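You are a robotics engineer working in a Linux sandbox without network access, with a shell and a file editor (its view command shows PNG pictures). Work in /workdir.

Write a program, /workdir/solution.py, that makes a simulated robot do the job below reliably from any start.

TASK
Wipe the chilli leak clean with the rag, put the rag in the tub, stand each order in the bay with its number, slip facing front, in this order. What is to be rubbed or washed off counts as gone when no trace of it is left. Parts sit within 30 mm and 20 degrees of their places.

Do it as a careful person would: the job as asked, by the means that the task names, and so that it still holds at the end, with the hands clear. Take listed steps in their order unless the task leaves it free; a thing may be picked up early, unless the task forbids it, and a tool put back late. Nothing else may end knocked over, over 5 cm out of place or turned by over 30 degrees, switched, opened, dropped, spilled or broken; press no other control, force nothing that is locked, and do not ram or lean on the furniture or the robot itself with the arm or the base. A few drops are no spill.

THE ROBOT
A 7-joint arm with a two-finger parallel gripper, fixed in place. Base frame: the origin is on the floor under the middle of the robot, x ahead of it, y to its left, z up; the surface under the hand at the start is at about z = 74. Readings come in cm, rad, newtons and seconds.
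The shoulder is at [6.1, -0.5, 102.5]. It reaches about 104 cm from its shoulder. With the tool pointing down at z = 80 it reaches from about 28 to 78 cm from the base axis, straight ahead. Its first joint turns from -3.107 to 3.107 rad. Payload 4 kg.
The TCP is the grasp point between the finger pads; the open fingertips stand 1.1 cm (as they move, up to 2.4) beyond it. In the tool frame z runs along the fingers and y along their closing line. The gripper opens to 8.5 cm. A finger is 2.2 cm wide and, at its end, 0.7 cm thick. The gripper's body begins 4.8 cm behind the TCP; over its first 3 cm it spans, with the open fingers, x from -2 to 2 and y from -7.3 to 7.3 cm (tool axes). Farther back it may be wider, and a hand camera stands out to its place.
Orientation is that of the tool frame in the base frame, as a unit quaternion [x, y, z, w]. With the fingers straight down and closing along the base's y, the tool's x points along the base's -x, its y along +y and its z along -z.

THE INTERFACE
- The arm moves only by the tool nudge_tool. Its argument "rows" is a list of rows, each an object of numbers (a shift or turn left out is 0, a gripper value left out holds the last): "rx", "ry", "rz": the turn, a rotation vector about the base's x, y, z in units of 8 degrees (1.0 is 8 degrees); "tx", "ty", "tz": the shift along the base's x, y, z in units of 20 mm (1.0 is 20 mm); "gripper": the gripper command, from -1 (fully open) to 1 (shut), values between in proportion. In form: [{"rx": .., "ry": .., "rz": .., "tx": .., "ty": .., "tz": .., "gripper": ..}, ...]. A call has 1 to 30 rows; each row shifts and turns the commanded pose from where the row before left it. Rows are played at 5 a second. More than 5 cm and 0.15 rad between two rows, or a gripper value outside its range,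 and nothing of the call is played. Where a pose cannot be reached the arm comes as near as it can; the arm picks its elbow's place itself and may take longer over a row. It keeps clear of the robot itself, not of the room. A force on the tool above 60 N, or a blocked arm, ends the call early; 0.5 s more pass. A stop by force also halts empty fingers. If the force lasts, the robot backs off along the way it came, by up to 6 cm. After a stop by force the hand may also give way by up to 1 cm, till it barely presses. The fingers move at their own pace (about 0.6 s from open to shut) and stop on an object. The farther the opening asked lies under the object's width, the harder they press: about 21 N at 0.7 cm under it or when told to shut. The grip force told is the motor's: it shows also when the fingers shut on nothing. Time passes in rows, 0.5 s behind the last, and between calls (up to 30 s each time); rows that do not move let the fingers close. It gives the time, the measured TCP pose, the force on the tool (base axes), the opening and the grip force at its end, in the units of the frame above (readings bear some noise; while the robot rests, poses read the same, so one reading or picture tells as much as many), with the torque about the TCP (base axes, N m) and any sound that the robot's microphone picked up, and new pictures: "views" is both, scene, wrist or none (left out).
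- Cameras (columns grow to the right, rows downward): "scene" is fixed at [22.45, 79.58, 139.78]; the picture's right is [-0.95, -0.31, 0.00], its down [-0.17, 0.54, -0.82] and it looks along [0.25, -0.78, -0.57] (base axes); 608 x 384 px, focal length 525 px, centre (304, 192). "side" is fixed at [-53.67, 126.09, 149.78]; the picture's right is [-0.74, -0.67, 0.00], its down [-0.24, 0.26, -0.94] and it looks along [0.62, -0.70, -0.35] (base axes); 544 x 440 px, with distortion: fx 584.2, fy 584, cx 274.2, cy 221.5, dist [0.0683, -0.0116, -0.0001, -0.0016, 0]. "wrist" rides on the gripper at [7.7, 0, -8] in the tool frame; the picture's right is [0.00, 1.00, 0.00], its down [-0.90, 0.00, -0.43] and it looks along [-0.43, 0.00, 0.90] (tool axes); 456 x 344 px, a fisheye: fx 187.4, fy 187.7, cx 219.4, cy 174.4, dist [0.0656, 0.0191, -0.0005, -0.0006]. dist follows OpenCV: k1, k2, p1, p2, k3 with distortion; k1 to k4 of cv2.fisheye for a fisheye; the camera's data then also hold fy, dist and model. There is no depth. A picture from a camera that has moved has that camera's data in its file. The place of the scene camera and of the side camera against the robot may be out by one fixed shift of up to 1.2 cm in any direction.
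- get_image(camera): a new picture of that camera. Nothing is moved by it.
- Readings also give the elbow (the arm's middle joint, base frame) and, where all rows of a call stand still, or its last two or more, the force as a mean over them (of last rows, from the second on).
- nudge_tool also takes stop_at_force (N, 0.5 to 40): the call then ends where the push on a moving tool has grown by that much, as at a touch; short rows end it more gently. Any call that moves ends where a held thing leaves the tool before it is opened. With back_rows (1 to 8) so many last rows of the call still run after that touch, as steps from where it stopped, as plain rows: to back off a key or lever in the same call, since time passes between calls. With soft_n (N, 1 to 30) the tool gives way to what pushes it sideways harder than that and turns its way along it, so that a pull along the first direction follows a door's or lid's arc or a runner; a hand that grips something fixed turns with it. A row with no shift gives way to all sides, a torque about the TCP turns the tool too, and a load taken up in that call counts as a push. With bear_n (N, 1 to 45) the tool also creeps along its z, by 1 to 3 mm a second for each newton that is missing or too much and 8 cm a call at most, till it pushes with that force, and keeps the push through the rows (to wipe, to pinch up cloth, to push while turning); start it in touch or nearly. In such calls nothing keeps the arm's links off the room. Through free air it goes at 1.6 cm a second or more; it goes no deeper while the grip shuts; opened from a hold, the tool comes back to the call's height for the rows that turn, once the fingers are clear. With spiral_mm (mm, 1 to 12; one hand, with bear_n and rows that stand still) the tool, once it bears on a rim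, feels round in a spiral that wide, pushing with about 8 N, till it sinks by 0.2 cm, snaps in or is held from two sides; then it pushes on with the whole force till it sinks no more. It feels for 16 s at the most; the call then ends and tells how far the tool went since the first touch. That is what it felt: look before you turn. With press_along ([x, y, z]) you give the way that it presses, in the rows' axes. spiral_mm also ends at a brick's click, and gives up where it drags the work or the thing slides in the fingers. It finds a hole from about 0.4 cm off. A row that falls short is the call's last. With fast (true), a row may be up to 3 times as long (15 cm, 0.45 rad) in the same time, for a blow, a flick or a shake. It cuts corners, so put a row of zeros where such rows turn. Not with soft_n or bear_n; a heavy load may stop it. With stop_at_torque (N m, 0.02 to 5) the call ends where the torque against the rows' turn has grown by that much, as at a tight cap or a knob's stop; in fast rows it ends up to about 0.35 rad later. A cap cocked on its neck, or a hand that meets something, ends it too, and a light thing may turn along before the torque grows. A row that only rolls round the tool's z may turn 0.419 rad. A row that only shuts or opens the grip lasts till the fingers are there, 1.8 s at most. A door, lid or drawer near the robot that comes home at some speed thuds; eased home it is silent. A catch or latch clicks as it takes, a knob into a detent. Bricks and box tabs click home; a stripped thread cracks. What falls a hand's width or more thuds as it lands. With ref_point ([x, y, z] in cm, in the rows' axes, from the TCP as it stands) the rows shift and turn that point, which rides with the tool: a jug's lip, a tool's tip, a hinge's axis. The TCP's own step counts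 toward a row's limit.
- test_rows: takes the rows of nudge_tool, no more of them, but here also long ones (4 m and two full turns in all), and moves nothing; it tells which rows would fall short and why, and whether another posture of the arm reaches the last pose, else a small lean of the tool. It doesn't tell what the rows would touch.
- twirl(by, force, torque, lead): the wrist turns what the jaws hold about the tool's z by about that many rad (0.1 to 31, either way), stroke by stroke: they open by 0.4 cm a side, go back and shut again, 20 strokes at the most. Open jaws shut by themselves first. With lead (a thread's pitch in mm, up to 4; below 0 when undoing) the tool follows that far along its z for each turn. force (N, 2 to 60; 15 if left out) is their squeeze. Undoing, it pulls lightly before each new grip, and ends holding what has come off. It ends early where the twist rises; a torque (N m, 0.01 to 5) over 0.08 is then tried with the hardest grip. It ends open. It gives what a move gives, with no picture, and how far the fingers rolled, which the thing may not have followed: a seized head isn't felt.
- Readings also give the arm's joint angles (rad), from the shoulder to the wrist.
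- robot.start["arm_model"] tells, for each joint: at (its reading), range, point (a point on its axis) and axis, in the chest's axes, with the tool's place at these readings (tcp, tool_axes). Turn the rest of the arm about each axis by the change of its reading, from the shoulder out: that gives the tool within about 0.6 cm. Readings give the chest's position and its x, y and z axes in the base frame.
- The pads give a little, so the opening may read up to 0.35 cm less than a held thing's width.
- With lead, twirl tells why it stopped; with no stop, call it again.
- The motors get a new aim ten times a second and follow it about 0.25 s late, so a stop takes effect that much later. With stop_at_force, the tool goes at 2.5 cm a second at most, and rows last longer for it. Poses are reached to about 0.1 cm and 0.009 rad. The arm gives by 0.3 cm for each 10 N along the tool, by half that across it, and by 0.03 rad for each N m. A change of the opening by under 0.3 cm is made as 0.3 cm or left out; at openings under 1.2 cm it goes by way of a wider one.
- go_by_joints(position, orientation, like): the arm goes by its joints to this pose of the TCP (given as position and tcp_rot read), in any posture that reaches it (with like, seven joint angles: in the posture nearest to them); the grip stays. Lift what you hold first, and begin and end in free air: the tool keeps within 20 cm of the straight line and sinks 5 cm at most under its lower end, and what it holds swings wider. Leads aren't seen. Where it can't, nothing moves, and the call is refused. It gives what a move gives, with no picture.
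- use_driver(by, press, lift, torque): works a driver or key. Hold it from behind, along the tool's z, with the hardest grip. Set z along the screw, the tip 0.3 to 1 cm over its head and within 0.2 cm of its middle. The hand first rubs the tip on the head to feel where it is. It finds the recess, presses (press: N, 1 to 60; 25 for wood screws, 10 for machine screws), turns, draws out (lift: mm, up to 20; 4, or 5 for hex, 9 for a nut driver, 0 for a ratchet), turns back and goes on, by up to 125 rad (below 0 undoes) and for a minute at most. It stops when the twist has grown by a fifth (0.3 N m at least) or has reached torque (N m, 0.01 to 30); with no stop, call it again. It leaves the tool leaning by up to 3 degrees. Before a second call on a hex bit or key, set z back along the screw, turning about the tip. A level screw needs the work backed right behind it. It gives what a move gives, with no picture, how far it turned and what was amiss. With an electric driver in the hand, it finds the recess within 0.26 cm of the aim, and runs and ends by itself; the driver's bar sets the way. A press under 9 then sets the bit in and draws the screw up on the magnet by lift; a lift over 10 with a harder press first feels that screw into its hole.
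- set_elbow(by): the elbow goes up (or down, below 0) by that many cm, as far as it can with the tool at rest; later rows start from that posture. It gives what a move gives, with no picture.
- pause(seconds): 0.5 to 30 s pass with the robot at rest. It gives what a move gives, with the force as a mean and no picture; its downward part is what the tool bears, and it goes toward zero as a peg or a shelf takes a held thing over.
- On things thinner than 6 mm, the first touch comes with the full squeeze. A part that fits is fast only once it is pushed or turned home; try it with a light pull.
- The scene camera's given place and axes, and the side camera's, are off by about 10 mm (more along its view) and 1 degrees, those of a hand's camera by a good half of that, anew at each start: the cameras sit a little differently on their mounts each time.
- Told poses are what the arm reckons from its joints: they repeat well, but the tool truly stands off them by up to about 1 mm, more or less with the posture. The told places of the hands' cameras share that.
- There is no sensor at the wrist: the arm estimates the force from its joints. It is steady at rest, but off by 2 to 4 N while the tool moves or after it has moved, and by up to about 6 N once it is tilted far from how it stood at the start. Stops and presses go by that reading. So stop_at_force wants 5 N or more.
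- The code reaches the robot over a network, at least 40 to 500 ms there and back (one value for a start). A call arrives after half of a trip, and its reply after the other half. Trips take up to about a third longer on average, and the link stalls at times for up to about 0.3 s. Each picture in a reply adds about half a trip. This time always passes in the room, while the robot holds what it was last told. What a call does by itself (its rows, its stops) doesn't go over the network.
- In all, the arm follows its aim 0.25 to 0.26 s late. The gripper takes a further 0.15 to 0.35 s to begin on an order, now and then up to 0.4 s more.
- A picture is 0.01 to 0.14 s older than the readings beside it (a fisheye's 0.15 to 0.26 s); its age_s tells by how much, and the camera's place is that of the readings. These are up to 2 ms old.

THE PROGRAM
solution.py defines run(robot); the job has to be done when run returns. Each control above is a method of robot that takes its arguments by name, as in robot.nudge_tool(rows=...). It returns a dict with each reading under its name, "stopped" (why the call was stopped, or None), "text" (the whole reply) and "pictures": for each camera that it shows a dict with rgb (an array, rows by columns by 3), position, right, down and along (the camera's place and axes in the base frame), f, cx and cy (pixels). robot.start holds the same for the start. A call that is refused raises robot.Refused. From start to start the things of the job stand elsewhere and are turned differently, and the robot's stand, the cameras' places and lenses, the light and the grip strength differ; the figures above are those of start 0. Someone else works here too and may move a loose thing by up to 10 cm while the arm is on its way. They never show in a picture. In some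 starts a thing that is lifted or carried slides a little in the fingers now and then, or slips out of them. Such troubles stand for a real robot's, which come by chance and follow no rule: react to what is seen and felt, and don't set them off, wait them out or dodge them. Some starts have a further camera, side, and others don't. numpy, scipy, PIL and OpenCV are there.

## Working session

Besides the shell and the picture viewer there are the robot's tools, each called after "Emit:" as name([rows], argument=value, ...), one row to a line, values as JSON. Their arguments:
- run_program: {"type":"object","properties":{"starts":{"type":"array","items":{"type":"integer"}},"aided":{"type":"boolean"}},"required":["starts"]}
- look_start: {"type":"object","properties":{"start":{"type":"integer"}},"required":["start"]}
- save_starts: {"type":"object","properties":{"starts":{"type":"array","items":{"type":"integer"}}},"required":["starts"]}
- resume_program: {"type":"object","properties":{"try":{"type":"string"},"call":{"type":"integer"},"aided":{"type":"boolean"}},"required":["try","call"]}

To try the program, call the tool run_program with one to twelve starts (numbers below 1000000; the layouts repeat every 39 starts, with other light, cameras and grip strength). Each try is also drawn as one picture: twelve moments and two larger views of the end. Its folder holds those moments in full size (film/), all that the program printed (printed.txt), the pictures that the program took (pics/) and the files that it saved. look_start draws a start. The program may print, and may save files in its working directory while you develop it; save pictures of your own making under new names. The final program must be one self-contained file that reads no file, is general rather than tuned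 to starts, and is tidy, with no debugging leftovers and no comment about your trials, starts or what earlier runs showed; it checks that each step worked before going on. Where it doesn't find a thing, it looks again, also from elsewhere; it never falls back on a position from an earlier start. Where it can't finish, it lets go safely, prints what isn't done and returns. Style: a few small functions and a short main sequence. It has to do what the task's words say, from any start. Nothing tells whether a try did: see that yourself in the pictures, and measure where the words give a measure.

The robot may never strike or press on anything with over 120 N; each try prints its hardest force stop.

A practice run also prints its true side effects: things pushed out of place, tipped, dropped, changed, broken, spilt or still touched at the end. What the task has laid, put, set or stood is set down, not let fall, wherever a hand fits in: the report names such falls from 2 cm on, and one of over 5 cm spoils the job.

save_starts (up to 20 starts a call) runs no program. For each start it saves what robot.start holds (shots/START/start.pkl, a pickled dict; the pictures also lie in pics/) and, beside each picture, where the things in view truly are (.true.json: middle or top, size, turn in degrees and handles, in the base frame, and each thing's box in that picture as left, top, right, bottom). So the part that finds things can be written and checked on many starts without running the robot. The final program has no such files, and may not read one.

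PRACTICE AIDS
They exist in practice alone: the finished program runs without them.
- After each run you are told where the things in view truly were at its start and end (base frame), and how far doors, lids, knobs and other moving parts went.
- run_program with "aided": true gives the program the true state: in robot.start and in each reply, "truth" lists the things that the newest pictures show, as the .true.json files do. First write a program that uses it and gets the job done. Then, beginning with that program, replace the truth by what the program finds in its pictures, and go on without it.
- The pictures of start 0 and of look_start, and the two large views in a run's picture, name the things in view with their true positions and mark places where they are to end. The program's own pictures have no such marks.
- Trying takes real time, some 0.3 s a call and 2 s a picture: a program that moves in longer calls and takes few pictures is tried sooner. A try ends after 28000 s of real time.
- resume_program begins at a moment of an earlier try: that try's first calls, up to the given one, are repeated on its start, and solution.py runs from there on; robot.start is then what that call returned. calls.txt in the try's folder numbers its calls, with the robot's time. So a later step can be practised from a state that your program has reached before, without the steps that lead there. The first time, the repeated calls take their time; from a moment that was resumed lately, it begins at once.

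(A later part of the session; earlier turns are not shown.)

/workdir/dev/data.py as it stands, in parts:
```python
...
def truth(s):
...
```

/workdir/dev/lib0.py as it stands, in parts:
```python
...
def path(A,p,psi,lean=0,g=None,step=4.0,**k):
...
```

View /workdir/dev/a.png

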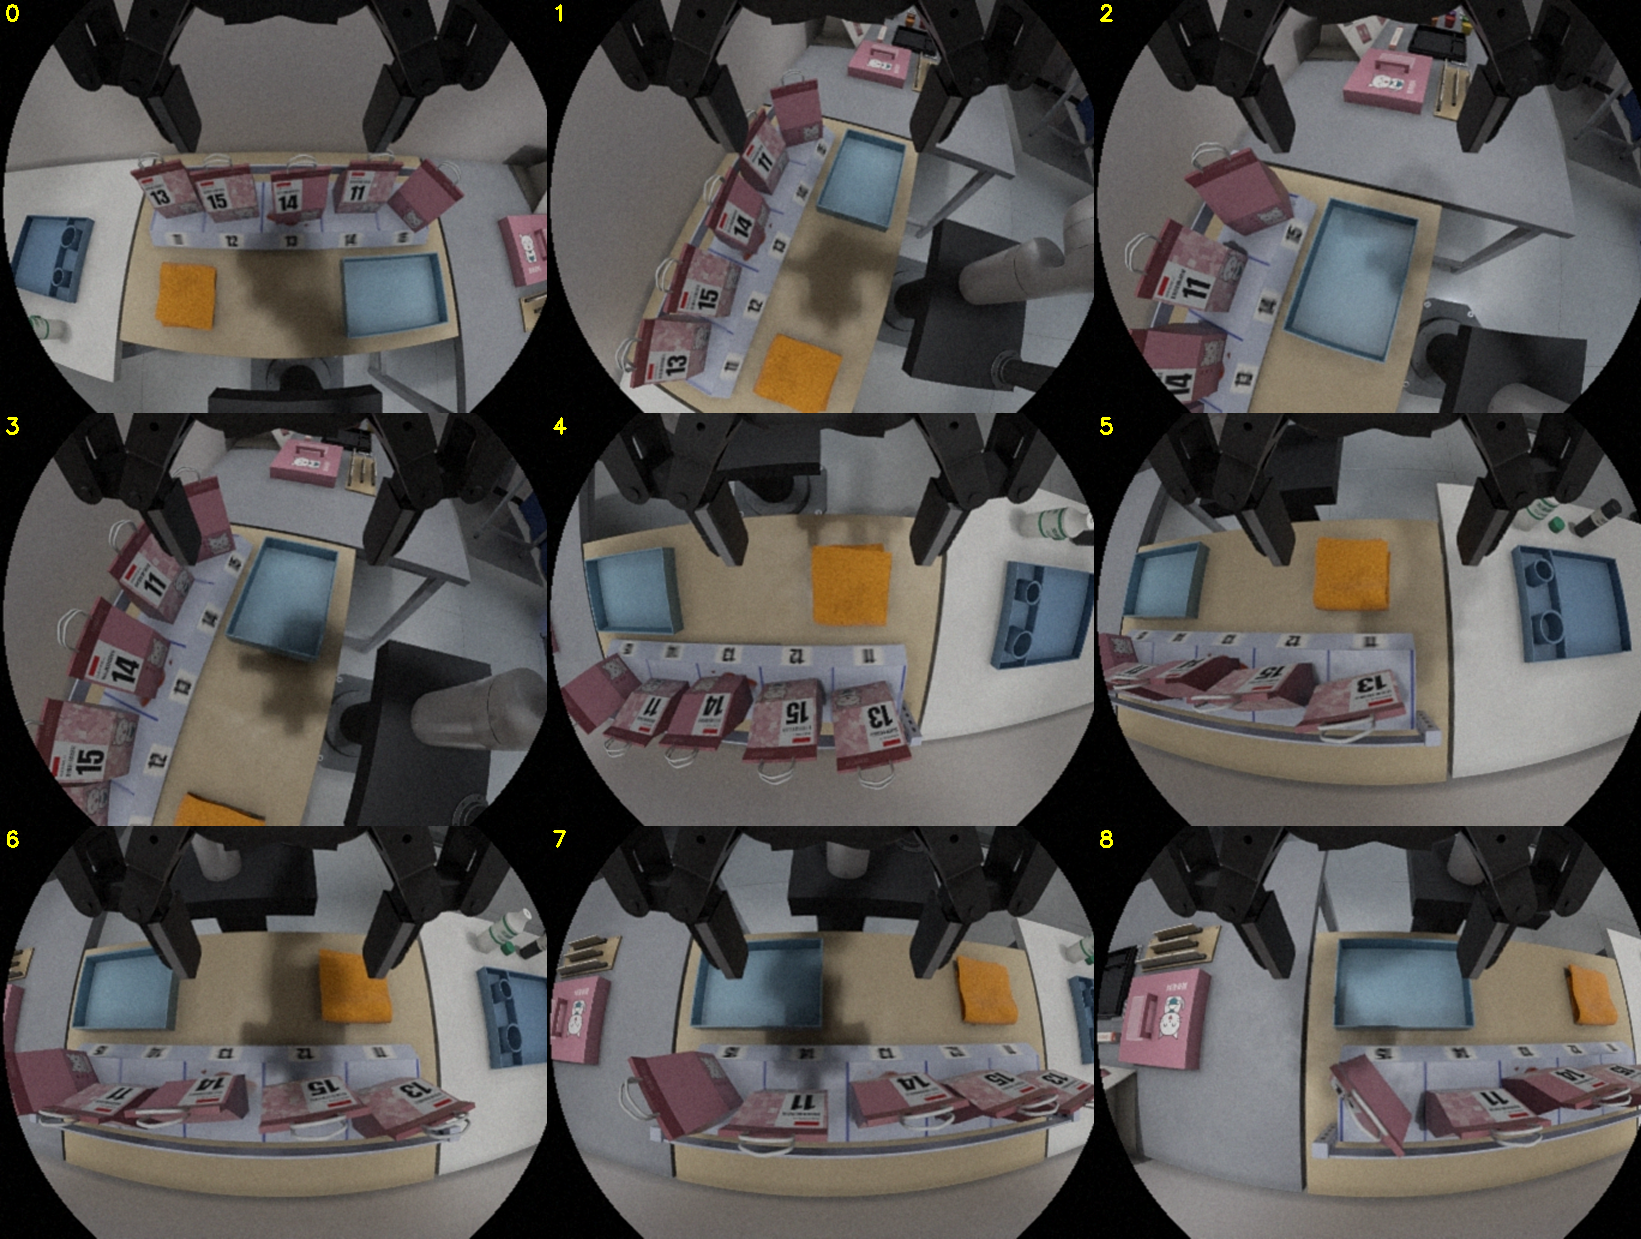

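```bash
cd /workdir; cat > dev/p_view.py <<'E'
import numpy as np, cv2
from scipy.optimize import least_squares, linear_sum_assignment, minimize
from scipy.spatial.transform import Rotation
TABLE, SHELF = 74.0, 77.7

def wrap(a, period=360):
    return (a + period / 2) % period - period / 2

def about_z(a):
    c, s = np.cos(np.radians(a)), np.sin(np.radians(a))
    return np.array([[c, -s, 0], [s, c, 0], [0, 0, 1]])

def lattice(*ranges):
    """All points of a grid, with the coordinates along the last axis."""
    return np.stack(np.meshgrid(*ranges, indexing='ij'), -1).squeeze().astype(float)

class View:
    """A picture, with its camera placed in the station's frame."""
    def __init__(self, picture, frame=(0, 0, 0), mount=np.zeros(6)):
        self.lens = picture
        self.fisheye = picture.get('model') == 'fisheye'
        rgb = picture['rgb'].astype(np.float32)
        self.log = np.log(cv2.GaussianBlur(rgb, (0, 0), 0.7) + 4)
        self.place(frame, mount)

    def place(self, frame, mount):
        axes = np.array([self.lens[k] for k in ('right', 'down', 'along')])
        eye = self.lens['position'] + mount[:3] @ axes - [frame[0], frame[1], 0]
        self.eye = eye @ about_z(frame[2])
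        self.axes = Rotation.from_rotvec(mount[3:], degrees=True).as_matrix() @ axes @ about_z(frame[2])

    def project(self, points):
        x, y, z = np.moveaxis((points - self.eye) @ self.axes.T, -1, 0)
        if self.fisheye:
            r = np.hypot(x, y) + 1e-9
            t = np.minimum(np.arctan2(r, z), 1.6)
            scale = t * np.polyval([*self.lens['dist'][::-1], 1], t * t) / r
        else:
            scale = 1 / np.maximum(z, 1e-3)
        f = self.lens['f']
        return np.stack([self.lens['cx'] + f * scale * x, self.lens['cy'] + self.lens.get('fy', f) * scale * y], -1)

    def sample(self, image, points, outside=np.nan):
        uv = self.project(points).astype(np.float32)
        out = cv2.remap(image, uv.reshape(len(uv), -1, 2), None, cv2.INTER_LINEAR,
                        borderMode=cv2.BORDER_CONSTANT, borderValue=(outside,) * 3)
        return out.reshape(uv.shape[:-1] + image.shape[2:])
E
cat > dev/t1.py <<'E'
import sys; sys.path.insert(0,'dev')
from p_view import *; from data import *; import pickle
S=[1,2,3,5,9,11,15,24,30,34,35,38]
L=pickle.load(open('runs/007_start5/log.pkl','rb'))
print({k:(v if k not in('rgb','truth') else '') for k,v in L[0].items()})
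ims=[]
for s in (5,24):
    L=pickle.load(open(f'runs/007_start{s}/log.pkl','rb')); o,h,b=truth(s)
    for i in (0,6,8):
        v=View(L[i],(o[0],o[1],h)); G=lattice(np.arange(22,-38,-.125),np.arange(44,-44,-.125),[74])
        c=v.sample(v.log,G,0); w=c[...,0]-c[...,2]
        ims.append(np.clip(128+w*300,0,255).astype(np.uint8))
cv2.imwrite('dev/a.png',np.hstack([np.vstack(ims[:3]),np.vstack(ims[3:])]))
E
python3 dev/t1.py
```

```text
{'position': array([ 35.69,   6.84, 122.01]), 'right': array([-9.e-04,  1.e+00, -0.e+00]), 'down': array([9.028e-01, 8.000e-04, 4.300e-01]), 'along': array([ 4.300e-01,  3.000e-04, -9.028e-01]), 'f': 187.4, 'cx': 219.4, 'cy': 174.4, 'fy': 187.7, 'dist': array([ 0.0656,  0.0191, -0.0005, -0.0006]), 'model': 'fisheye', 'age_s': 0.197, 'rgb': '', 'cam': 'wrist', 'truth': '', 'tcp': array([ 43.39,   6.82, 114.  ]), 'rot': [0.0, 1.0, 0.0, 0.0], 'tag': 'raised', 'w': 8.51}
```

View /workdir/dev/a.png

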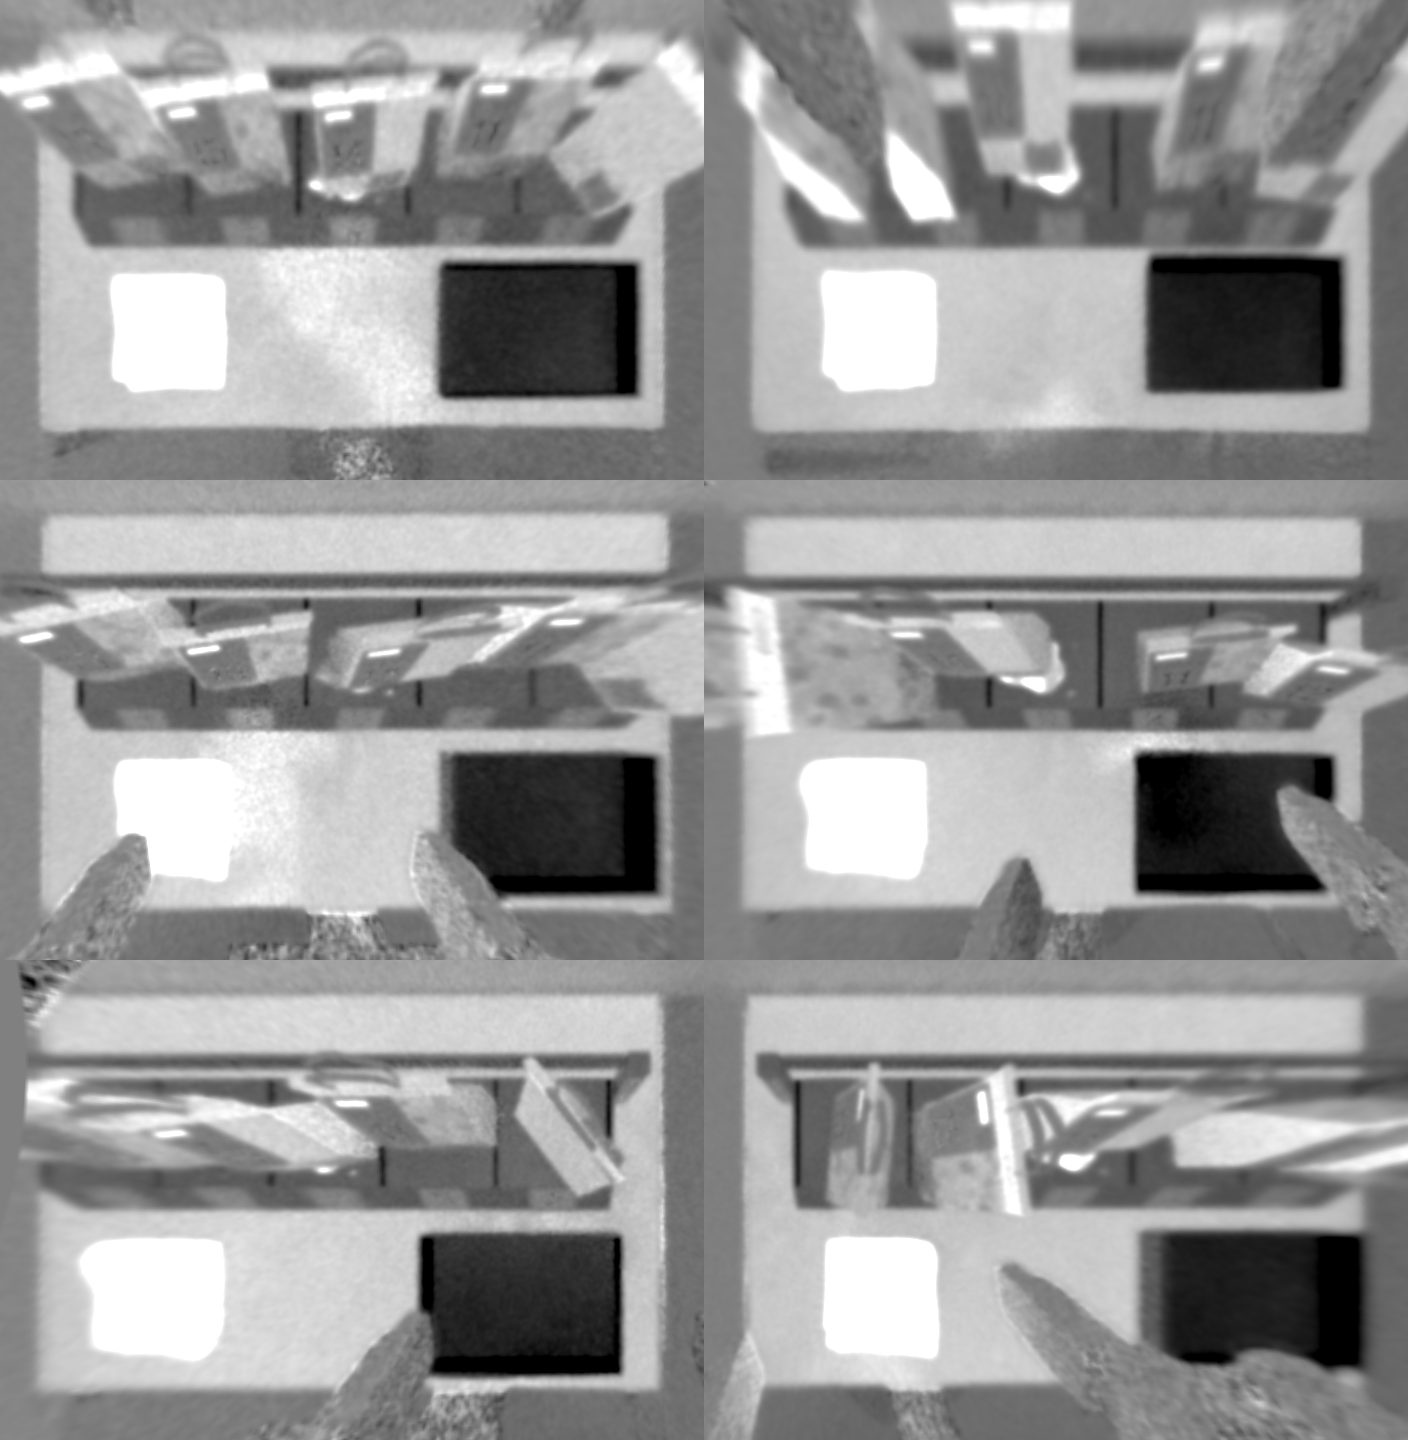

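```bash
cd /workdir; cat > dev/p_station.py <<'E'
from p_view import *
BAY_Y = 25 - 12.5 * np.arange(5)
FRONT, BACK, SIDE, FOOT = -31.5, 17.5, 39.0, -9.0
LINE_Z=77.7

def warmth(view):
    return np.clip(view.log[..., 0] - view.log[..., 2], -0.45, 0.45) * np.where(view.log.max(-1) > 3.4, 1, np.nan).astype(np.float32)

def rough_frame(views):
    """The station's x, y and heading, from the beige table round the bluish shelf, and how well they match."""
    ground = lattice(np.arange(-30, 150), np.arange(-130, 130), [TABLE])
    maps = np.array([v.sample(warmth(v) - np.nanmedian(warmth(v)), ground) for v in views])
    seen = np.isfinite(maps)
    warm = (np.where(seen, np.clip(maps / 0.2 - 0.5, -0.5, 0.5), 0).sum(0) / (seen.sum(0) + 0.3)).astype(np.float32)
    best = []
    for heading in range(-90, 91, 3):
        x, y, _ = np.moveaxis(lattice(np.arange(-60, 61), np.arange(-60, 61), [0]) @ about_z(heading), -1, 0)
        table = (x > FRONT) & (x < BACK) & (abs(y) < SIDE)
        around = (x > FRONT - 7) & (x < BACK + 7) & (abs(y) < SIDE + 7)
        shelf = (x > FOOT) & (abs(y) < 32)
        pattern = np.select([shelf & (x < -4), shelf & (x < 12), table, around], [-1, 0, 1, -1])
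        score = cv2.filter2D(warm, -1, pattern.astype(np.float32), borderType=cv2.BORDER_CONSTANT) / abs(pattern).sum() * 2
        best.append((score.max(), (*ground[np.unravel_index(score.argmax(), score.shape)][:2], heading)))
    return max(best)

def station_edges():
    along, across = np.arange(-30, 31, 3.0), np.arange(-28, 15, 3.0)
    edges = [((x, y, TABLE), (n, 0, 0), 0) for x, n in ((FRONT, 1), (FOOT, -1), (BACK, -1)) for y in along]
    edges += [((x, n * SIDE, TABLE), (0, -n, 0), 0) for n in (1, -1) for x in across]
    edges += [((x, y, LINE_Z), (0, 1, 0), 1) for y in BAY_Y[1:] + 6.25 for x in (-4.5, -1.5, 1.5, 4.5)]
    return [np.array(column) for column in zip(*edges)]

def edge_sightings(view, reach):
    points, normals, thin = station_edges()
    shifts = np.arange(-reach - 1, reach + 1.05, 0.1)
    strips = (points[:, None, None] + shifts[:, None, None] * normals[:, None, None]
              + np.linspace(-1.2, 1.2, 7)[:, None] * np.cross(normals, [0, 0, 1])[:, None, None])
    profiles = view.sample(warmth(view), strips).mean(-1)
    windows = np.lib.stride_tricks.sliding_window_view(profiles, 21, axis=1)
    t = np.linspace(-1, 1, 21)
    step, line = t * np.exp(-2 * t * t), -np.exp(-8 * t * t) + np.exp(-8 * t * t).mean()
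    response = np.where(thin[:, None], windows @ line / line.clip(0).sum(), windows @ step / step.clip(0).sum())
    good = np.isfinite(response).all(1) & (response.max(1) > 0.07)
    found = points + shifts[10 + response.argmax(1), None] * normals
    return ((found - view.eye) @ view.axes.T)[good], points[good], normals[good]

def calibrate(views, frame):
    guess = np.array([*frame, 0, 0, 0, 0, 0, 0], float)
    def misses(p, sightings):
        out = [p[3:] / 0.6 * 0.3]
        for view, (rays, points, normals) in zip(views, sightings):
            view.place(p[:3], p[3:])
            rays = rays @ view.axes
            hits = view.eye + rays * ((points[:, 2] - view.eye[2]) / rays[:, 2])[:, None]
            out.append(((hits - points) * normals).sum(1) * 40 / np.linalg.norm(points - view.eye, axis=1))
        return np.concatenate(out)
    for reach in (5, 3, 1.5, 1):
        for view in views:
            view.place(guess[:3], guess[3:])
        sightings = [edge_sightings(view, reach) for view in views]
        guess = least_squares(misses, guess, args=(sightings,), loss='cauchy', f_scale=reach / 5).x
    r=misses(guess, sightings)[6:]
    return guess, r, sightings
E
cat > dev/t2.py <<'E'
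import sys,time; sys.path.insert(0,'dev')
from p_station import *; from data import *; import pickle
np.set_printoptions(precision=2,suppress=True,linewidth=160)
R=[]
for s in [1,2,3,5,9,11,15,24,30,34,35,38]:
    L=pickle.load(open(f'runs/007_start{s}/log.pkl','rb')); o,h,b=truth(s)
    st=pickle.load(open(f'shots/{s}/start.pkl','rb'))
    t=time.time()
    sc,fr=rough_frame([View(st['pictures']['scene']),View(st['pictures']['wrist']),View(L[0])])
    V=[View(p) for p in L]
    g,r,si=calibrate(V,fr)
    print(s,'%.2f'%sc,np.array(fr)-[o[0],o[1],h],g[:3]-[o[0],o[1],h],g[3:],len(r),(abs(r)<.25).mean().round(2),np.median(abs(r)).round(3),round(time.time()-t,1))
    P=np.concatenate([x[1] for x in si]); N=np.concatenate([x[2] for x in si])
    R.append([np.median(r[m]) for m in (P[:,0]==FRONT,P[:,0]==FOOT,P[:,0]==BACK,P[:,1]==SIDE,P[:,1]==-SIDE,*[(P[:,2]>75)&(P[:,1]==y) for y in BAY_Y[1:]+6.25])])
print(np.array(R))
E
python3 dev/t2.py
```

```text
1 0.38 [-1.  1.  0.] [ 0.14  0.03 -0.22] [ 0.14  0.51 -1.12  0.82 -0.19  0.03] 664 0.83 0.094 0.7
2 0.48 [0. 0. 0.] [ 0.29 -0.12  0.05] [ 0.2   0.46 -1.03 -0.06  0.26  0.46] 638 0.86 0.085 0.7
3 0.39 [-1. -1. -3.] [ 0.21 -0.01  0.02] [0.21 0.01 0.02 0.23 0.06 0.03] 680 0.89 0.087 0.7
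5 0.47 [ 0. -1.  0.] [ 0.14  0.02 -0.16] [-0.19 -0.27  0.18  0.12  0.12 -0.24] 621 0.87 0.093 0.7
9 0.44 [-1.  1.  0.] [0.18 0.11 0.11] [-0.42  0.14 -0.01  0.77  0.15 -0.13] 603 0.79 0.108 0.7
11 0.38 [-0.68 -0.52  0.  ] [ 0.16 -0.39  0.01] [ 0.31  0.55  0.25 -0.03  0.5  -0.3 ] 635 0.89 0.091 0.6
15 0.37 [-0.68 -0.42  0.  ] [ 0.11 -0.29  0.06] [-0.02  0.56 -0.23  0.68 -0.41  0.59] 659 0.8 0.094 0.6
24 0.40 [0. 0. 0.] [ 0.07 -0.18 -0.31] [ 0.58  0.09 -0.29  0.17  0.1  -0.38] 654 0.76 0.139 0.6
30 0.39 [-2.  0. -3.] [ 0.32  0.08 -0.03] [-0.65 -0.89  0.13  0.46  0.26 -0.25] 634 0.81 0.091 0.6
34 0.42 [-0.18  0.08  0.  ] [ 0.21 -0.23  0.1 ] [-0.4   0.09  0.06  0.28 -0.29  0.14] 615 0.86 0.099 0.6
35 0.42 [-1. -1.  0.] [0.1  0.16 0.1 ] [ 0.62 -0.32  0.19  0.55 -0.19  0.11] 644 0.86 0.092 0.6
38 0.40 [0. 0. 0.] [ 0.13  0.08 -0.08] [-0.07 -0.28  0.26  0.47 -0.02 -0.93] 668 0.78 0.114 0.6
[[ 0.   -0.   -0.01  0.07  0.02  0.08 -0.06 -0.   -0.01]
 [ 0.    0.   -0.    0.05  0.09  0.11 -0.09  0.33 -0.09]
 [ 0.05  0.    0.01 -0.   -0.01  0.09  0.   -0.   -0.01]
 [ 0.05  0.07  0.    0.08 -0.    0.09  0.    0.12  0.  ]
 [-0.   -0.    0.01  0.16  0.09  0.11  0.   -0.08  0.11]
 [ 0.01  0.   -0.01  0.    0.07 -0.11  0.   -0.01 -0.1 ]
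 [ 0.   -0.06 -0.01  0.07  0.05  0.14  0.06  0.1  -0.11]
 [ 0.   -0.01 -0.    0.01  0.12 -0.12  0.07 -0.01 -0.11]
 [ 0.01  0.05  0.    0.08  0.05  0.13 -0.01  0.05 -0.1 ]
 [ 0.   -0.   -0.    0.05  0.07  0.   -0.11 -0.   -0.11]
 [ 0.    0.06 -0.01  0.18  0.06  0.09  0.01  0.01  0.11]
 [-0.   -0.   -0.    0.07  0.    0.11  0.08  0.11  0.2 ]]
```

```bash
cd /workdir; cat > dev/t3.py <<'E'
import sys,time; sys.path.insert(0,'dev')
from p_station import *; from data import *; import pickle
np.set_printoptions(precision=1,suppress=True,linewidth=160)
for s in range(40):
    o,h,b=truth(s)
    st=pickle.load(open(f'shots/{s}/start.pkl','rb'))
    out=[]
    for cams in (('scene','wrist'),('wrist',),('scene',)):
        sc,fr=rough_frame([View(st['pictures'][c]) for c in cams]); out+=['%.2f'%sc,np.array(fr)-[o[0],o[1],h]]
    print(s,*out,np.array(st['position']))
E
python3 dev/t3.py
```

```text
0 0.33 [ 1. -1. -3.] 0.30 [ 0. -1.  0.] 0.30 [ 2. -1.  0.] [ 47.9 -14.5 103.5]
1 0.38 [1. 3. 0.] 0.32 [-2.  0.  0.] 0.40 [1. 3. 0.] [ 36.6  23.2 113.5]
2 0.45 [0. 0. 0.] 0.38 [0. 0. 0.] 0.37 [ 0. -1.  0.] [ 45.8  -4.8 110.7]
3 0.39 [-1. -1.  0.] 0.31 [0. 0. 0.] 0.41 [-2. -2.  0.] [ 44.9  13.7 108.8]
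4 0.38 [ 0. -1. -3.] 0.33 [ 0. -1. -3.] 0.31 [1. 0. 0.] [ 50.3  16.4 103.3]
5 0.47 [ 1. -2.  0.] 0.39 [0. 0. 0.] 0.49 [ 1. -2.  0.] [ 45.4   7.2 108.6]
6 0.36 [-1. -1. -3.] 0.35 [ 1. -1.  0.] 0.31 [-2. -1.  0.] [ 46.1  -8.6 105.2]
7 0.33 [-1.  0. -3.] 0.33 [0. 0. 0.] 0.25 [-2.  1.  0.] [ 36.  -28.6 105.9]
8 0.41 [0. 0. 0.] 0.34 [-1.  0.  0.] 0.33 [1. 0. 0.] [ 29.9  22.8 113.4]
9 0.40 [0. 1. 0.] 0.35 [-1.  0.  0.] 0.35 [0. 2. 0.] [ 44.9  -9.8 106.5]
10 0.42 [0. 0. 0.] 0.40 [1. 0. 0.] 0.36 [-2.  0.  0.] [ 45.9  -3.6 111.5]
11 0.35 [ 1.3 -2.5  0. ] 0.31 [-0.7 -0.5  0. ] 0.40 [ 2.3 -2.5  0. ] [ 21.7 -38.2 106.9]
12 0.37 [0. 0. 0.] 0.33 [0. 0. 0.] 0.36 [2. 1. 0.] [ 42. -18. 107.]
13 0.46 [ 0. -1.  0.] 0.35 [ 0. -1.  0.] 0.41 [ 0. -1.  0.] [ 43.   16.3 103.1]
14 0.35 [-1. -1.  0.] 0.31 [ 0. -1.  0.] 0.30 [-2. -1.  0.] [ 47.3 -26.8 106.5]
15 0.37 [-0.7  0.6  0. ] 0.30 [-1.7 -0.4  0. ] 0.30 [-0.7 -0.4  0. ] [ 45.9  -2.2 103.3]
16 0.40 [2. 0. 0.] 0.31 [ 1. -1.  0.] 0.45 [3. 0. 0.] [ 45.8   3.9 105. ]
17 0.40 [-1. -2. -3.] 0.32 [-1. -1. -3.] 0.37 [ 0. -3. -3.] [ 30.4 -29.7 104.7]
18 0.41 [0. 1. 0.] 0.42 [-1.  1.  0.] 0.26 [ 0. -1. -3.] [ 46.7   4.  109.6]
19 0.39 [ 0. -1.  0.] 0.30 [1. 0. 0.] 0.38 [-1. -2.  0.] [ 46.    1.8 103.5]
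20 0.36 [1. 0. 0.] 0.38 [1. 0. 0.] 0.26 [ 4. -1. -3.] [ 46.4  -7.5 106. ]
21 0.40 [0. 0. 0.] 0.38 [-1.  0.  0.] 0.32 [ 1.  1. -3.] [ 45.   -9.6 111.6]
22 0.40 [1. 0. 0.] 0.31 [ 0. -1.  0.] 0.38 [1. 1. 0.] [ 46.   -0.3 106.1]
23 0.41 [0. 0. 0.] 0.33 [-1.  0.  0.] 0.42 [1. 0. 0.] [ 28.9  35.8 108. ]
24 0.39 [0. 0. 0.] 0.32 [0. 0. 0.] 0.35 [-1. -1.  0.] [ 45.6  -5.4 112.9]
25 0.35 [ 1.  1. -3.] 0.33 [-1.  0.  0.] 0.41 [3. 1. 0.] [ 31.4  30.1 109. ]
26 0.43 [ 0.9 -0.9  0. ] 0.33 [ 0.9 -0.9  3. ] 0.40 [ 0.9 -0.9  0. ] [ 42.4 -17.2 107. ]
27 0.42 [0. 0. 0.] 0.42 [1. 0. 0.] 0.31 [ 1.  1. -3.] [ 42.9 -16.2 110.2]
28 0.40 [ 1.  1. -3.] 0.42 [0. 0. 0.] 0.40 [3. 3. 0.] [ 45.9  -2.9 111.4]
29 0.38 [ 0. -1.  0.] 0.39 [ 0. -1.  0.] 0.29 [-1. -3.  0.] [ 48.5  -4.8 108.9]
30 0.41 [-3.  0.  0.] 0.36 [1. 1. 0.] 0.46 [-4.  0.  0.] [ 28.5  36.1 105.7]
31 0.44 [1. 1. 0.] 0.36 [ 1. -1.  0.] 0.46 [1. 2. 0.] [ 42.5  17.4 112.3]
32 0.38 [0. 1. 0.] 0.34 [0. 1. 0.] 0.32 [-1.  1. -3.] [ 48.   25.4 103.9]
33 0.42 [0. 0. 0.] 0.31 [-1.  0.  0.] 0.39 [0. 1. 0.] [ 36.7  27.7 102.7]
34 0.39 [-0.2  1.1  0. ] 0.32 [-0.2  0.1  0. ] 0.36 [-0.2  2.1  0. ] [ 18.  -42.3 105.5]
35 0.39 [-3. -2. -3.] 0.39 [ 0. -1.  0.] 0.45 [-4. -1.  0.] [ 45.6  -6.2 106. ]
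36 0.36 [-1.  1. -3.] 0.30 [-1.  0.  0.] 0.32 [ 0.  1. -3.] [ 45.3 -18.9 105.8]
37 0.39 [-0.6 -0.4  0. ] 0.28 [0.4 0.6 0. ] 0.39 [-1.6 -1.4  0. ] [ 10.8 -36.1 109.1]
38 0.41 [ 1. -1.  0.] 0.33 [0. 1. 0.] 0.45 [ 1. -1.  0.] [ 38.6  27.1 109.8]
39 0.38 [1. 0. 0.] 0.34 [1. 1. 0.] 0.33 [ 0.  0. -3.] [ 52.3   9.2 103.8]
```

```bash
cd /workdir; cat > dev/prep.py <<'E'
import sys,time; sys.path.insert(0,'dev')
from p_station import *; from data import *; import pickle
np.set_printoptions(precision=3,suppress=True,linewidth=160)
C={}
for s in [1,2,3,5,9,11,15,24,30,34,35,38]:
    L=pickle.load(open(f'runs/007_start{s}/log.pkl','rb')); o,h,b=truth(s)
    V=[View(p) for p in L]
    g,r,si=calibrate(V,(o[0],o[1],h))
    C[s]=g
    pts=np.concatenate([lattice(np.arange(-30,-10),np.arange(-8,14),[74]).reshape(-1,3),lattice(np.arange(10,16),np.arange(-36,36),[74]).reshape(-1,3)])[:,None]
    pts2=lattice(np.arange(-8.5,-6,.5),np.concatenate([y+np.arange(-2,2.1) for y in BAY_Y[1:]+6.25]),[76])
    out=[]
    for v in V:
        c=v.sample(v.log,pts).reshape(-1,3); out.append([np.nanmedian(c[:,0]-c[:,1]),np.nanmedian(c[:,2]-c[:,1]),np.nanmedian(c[:,1])])
    c=np.concatenate([v.sample(v.log,pts2).reshape(-1,3) for v in V])
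    print(s,np.mean(out,0),np.std(out,0),np.array([np.nanmedian(c[:,0]-c[:,1]),np.nanmedian(c[:,2]-c[:,1]),np.nanmedian(c[:,1])])-np.mean(out,0))
pickle.dump(C,open('dev/calib.pkl','wb'))
E
python3 dev/prep.py; cat > dev/t4.py <<'E'
import sys,time; sys.path.insert(0,'dev')
from p_station import *; from data import *; import pickle
C=pickle.load(open('dev/calib.pkl','rb'))
ims=[]
for s,i in ((3,3),(9,6),(30,7),(34,4)):
    L=pickle.load(open(f'runs/007_start{s}/log.pkl','rb')); g=C[s]
    v=View(L[i],g[:3],g[3:])
    pts=lattice(np.arange(-30,-10),np.arange(-8,14),[74]); c=v.sample(v.log,pts).reshape(-1,3)
    a=v.log[...,0]-v.log[...,1]-np.nanmedian(c[:,0]-c[:,1])+.08; b=v.log[...,2]-v.log[...,1]-np.nanmedian(c[:,2]-c[:,1])-.17
    H=np.histogram2d(b[v.log.max(-1)>3.6],a[v.log.max(-1)>3.6],bins=(344,456),range=((-.6,.4),(-.4,1.0)))[0]
    H=cv2.applyColorMap(np.clip(np.log1p(H)*50,0,255).astype(np.uint8),cv2.COLORMAP_INFERNO)
    for t in np.arange(-.4,1,.2): H[::4,int((t+.4)/1.4*456)]=(0,255,0)
    for t in np.arange(-.6,.39,.2): H[int((t+.6)*344),::4]=(0,255,0)
    A=cv2.applyColorMap(np.clip((a+.1)*400,0,255).astype(np.uint8),cv2.COLORMAP_TURBO)
    ims.append(np.hstack([np.clip(L[i]['rgb'][::-1,::-1,::-1]*1.4,0,255).astype(np.uint8),A[::-1,::-1],H]))
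cv2.imwrite('dev/a.png',np.vstack(ims))
E
python3 dev/t4.py
```

```text
1 [ 0.104 -0.169  4.888] [0.003 0.037 0.119] [-0.113  0.238  0.083]
2 [ 0.054 -0.099  4.774] [0.004 0.055 0.169] [-0.115  0.216  0.124]
3 [ 0.123 -0.197  4.778] [0.004 0.026 0.16 ] [-0.116  0.248  0.093]
5 [ 0.098 -0.14   4.672] [0.01  0.063 0.174] [-0.128  0.226  0.164]
9 [ 0.076 -0.112  4.751] [0.004 0.06  0.112] [-0.12   0.232  0.067]
11 [ 0.096 -0.164  4.822] [0.008 0.017 0.1  ] [-0.113  0.241  0.106]
15 [ 0.055 -0.092  4.798] [0.006 0.051 0.134] [-0.113  0.213  0.111]
24 [ 0.087 -0.155  4.685] [0.004 0.015 0.122] [-0.123  0.254  0.066]
30 [ 0.047 -0.138  4.815] [0.007 0.034 0.109] [-0.118  0.23   0.115]
34 [ 0.073 -0.159  4.724] [0.002 0.029 0.084] [-0.123  0.249  0.083]
35 [ 0.048 -0.115  4.865] [0.004 0.054 0.128] [-0.115  0.23   0.083]
38 [ 0.079 -0.139  4.666] [0.008 0.02  0.124] [-0.12   0.237  0.098]
```

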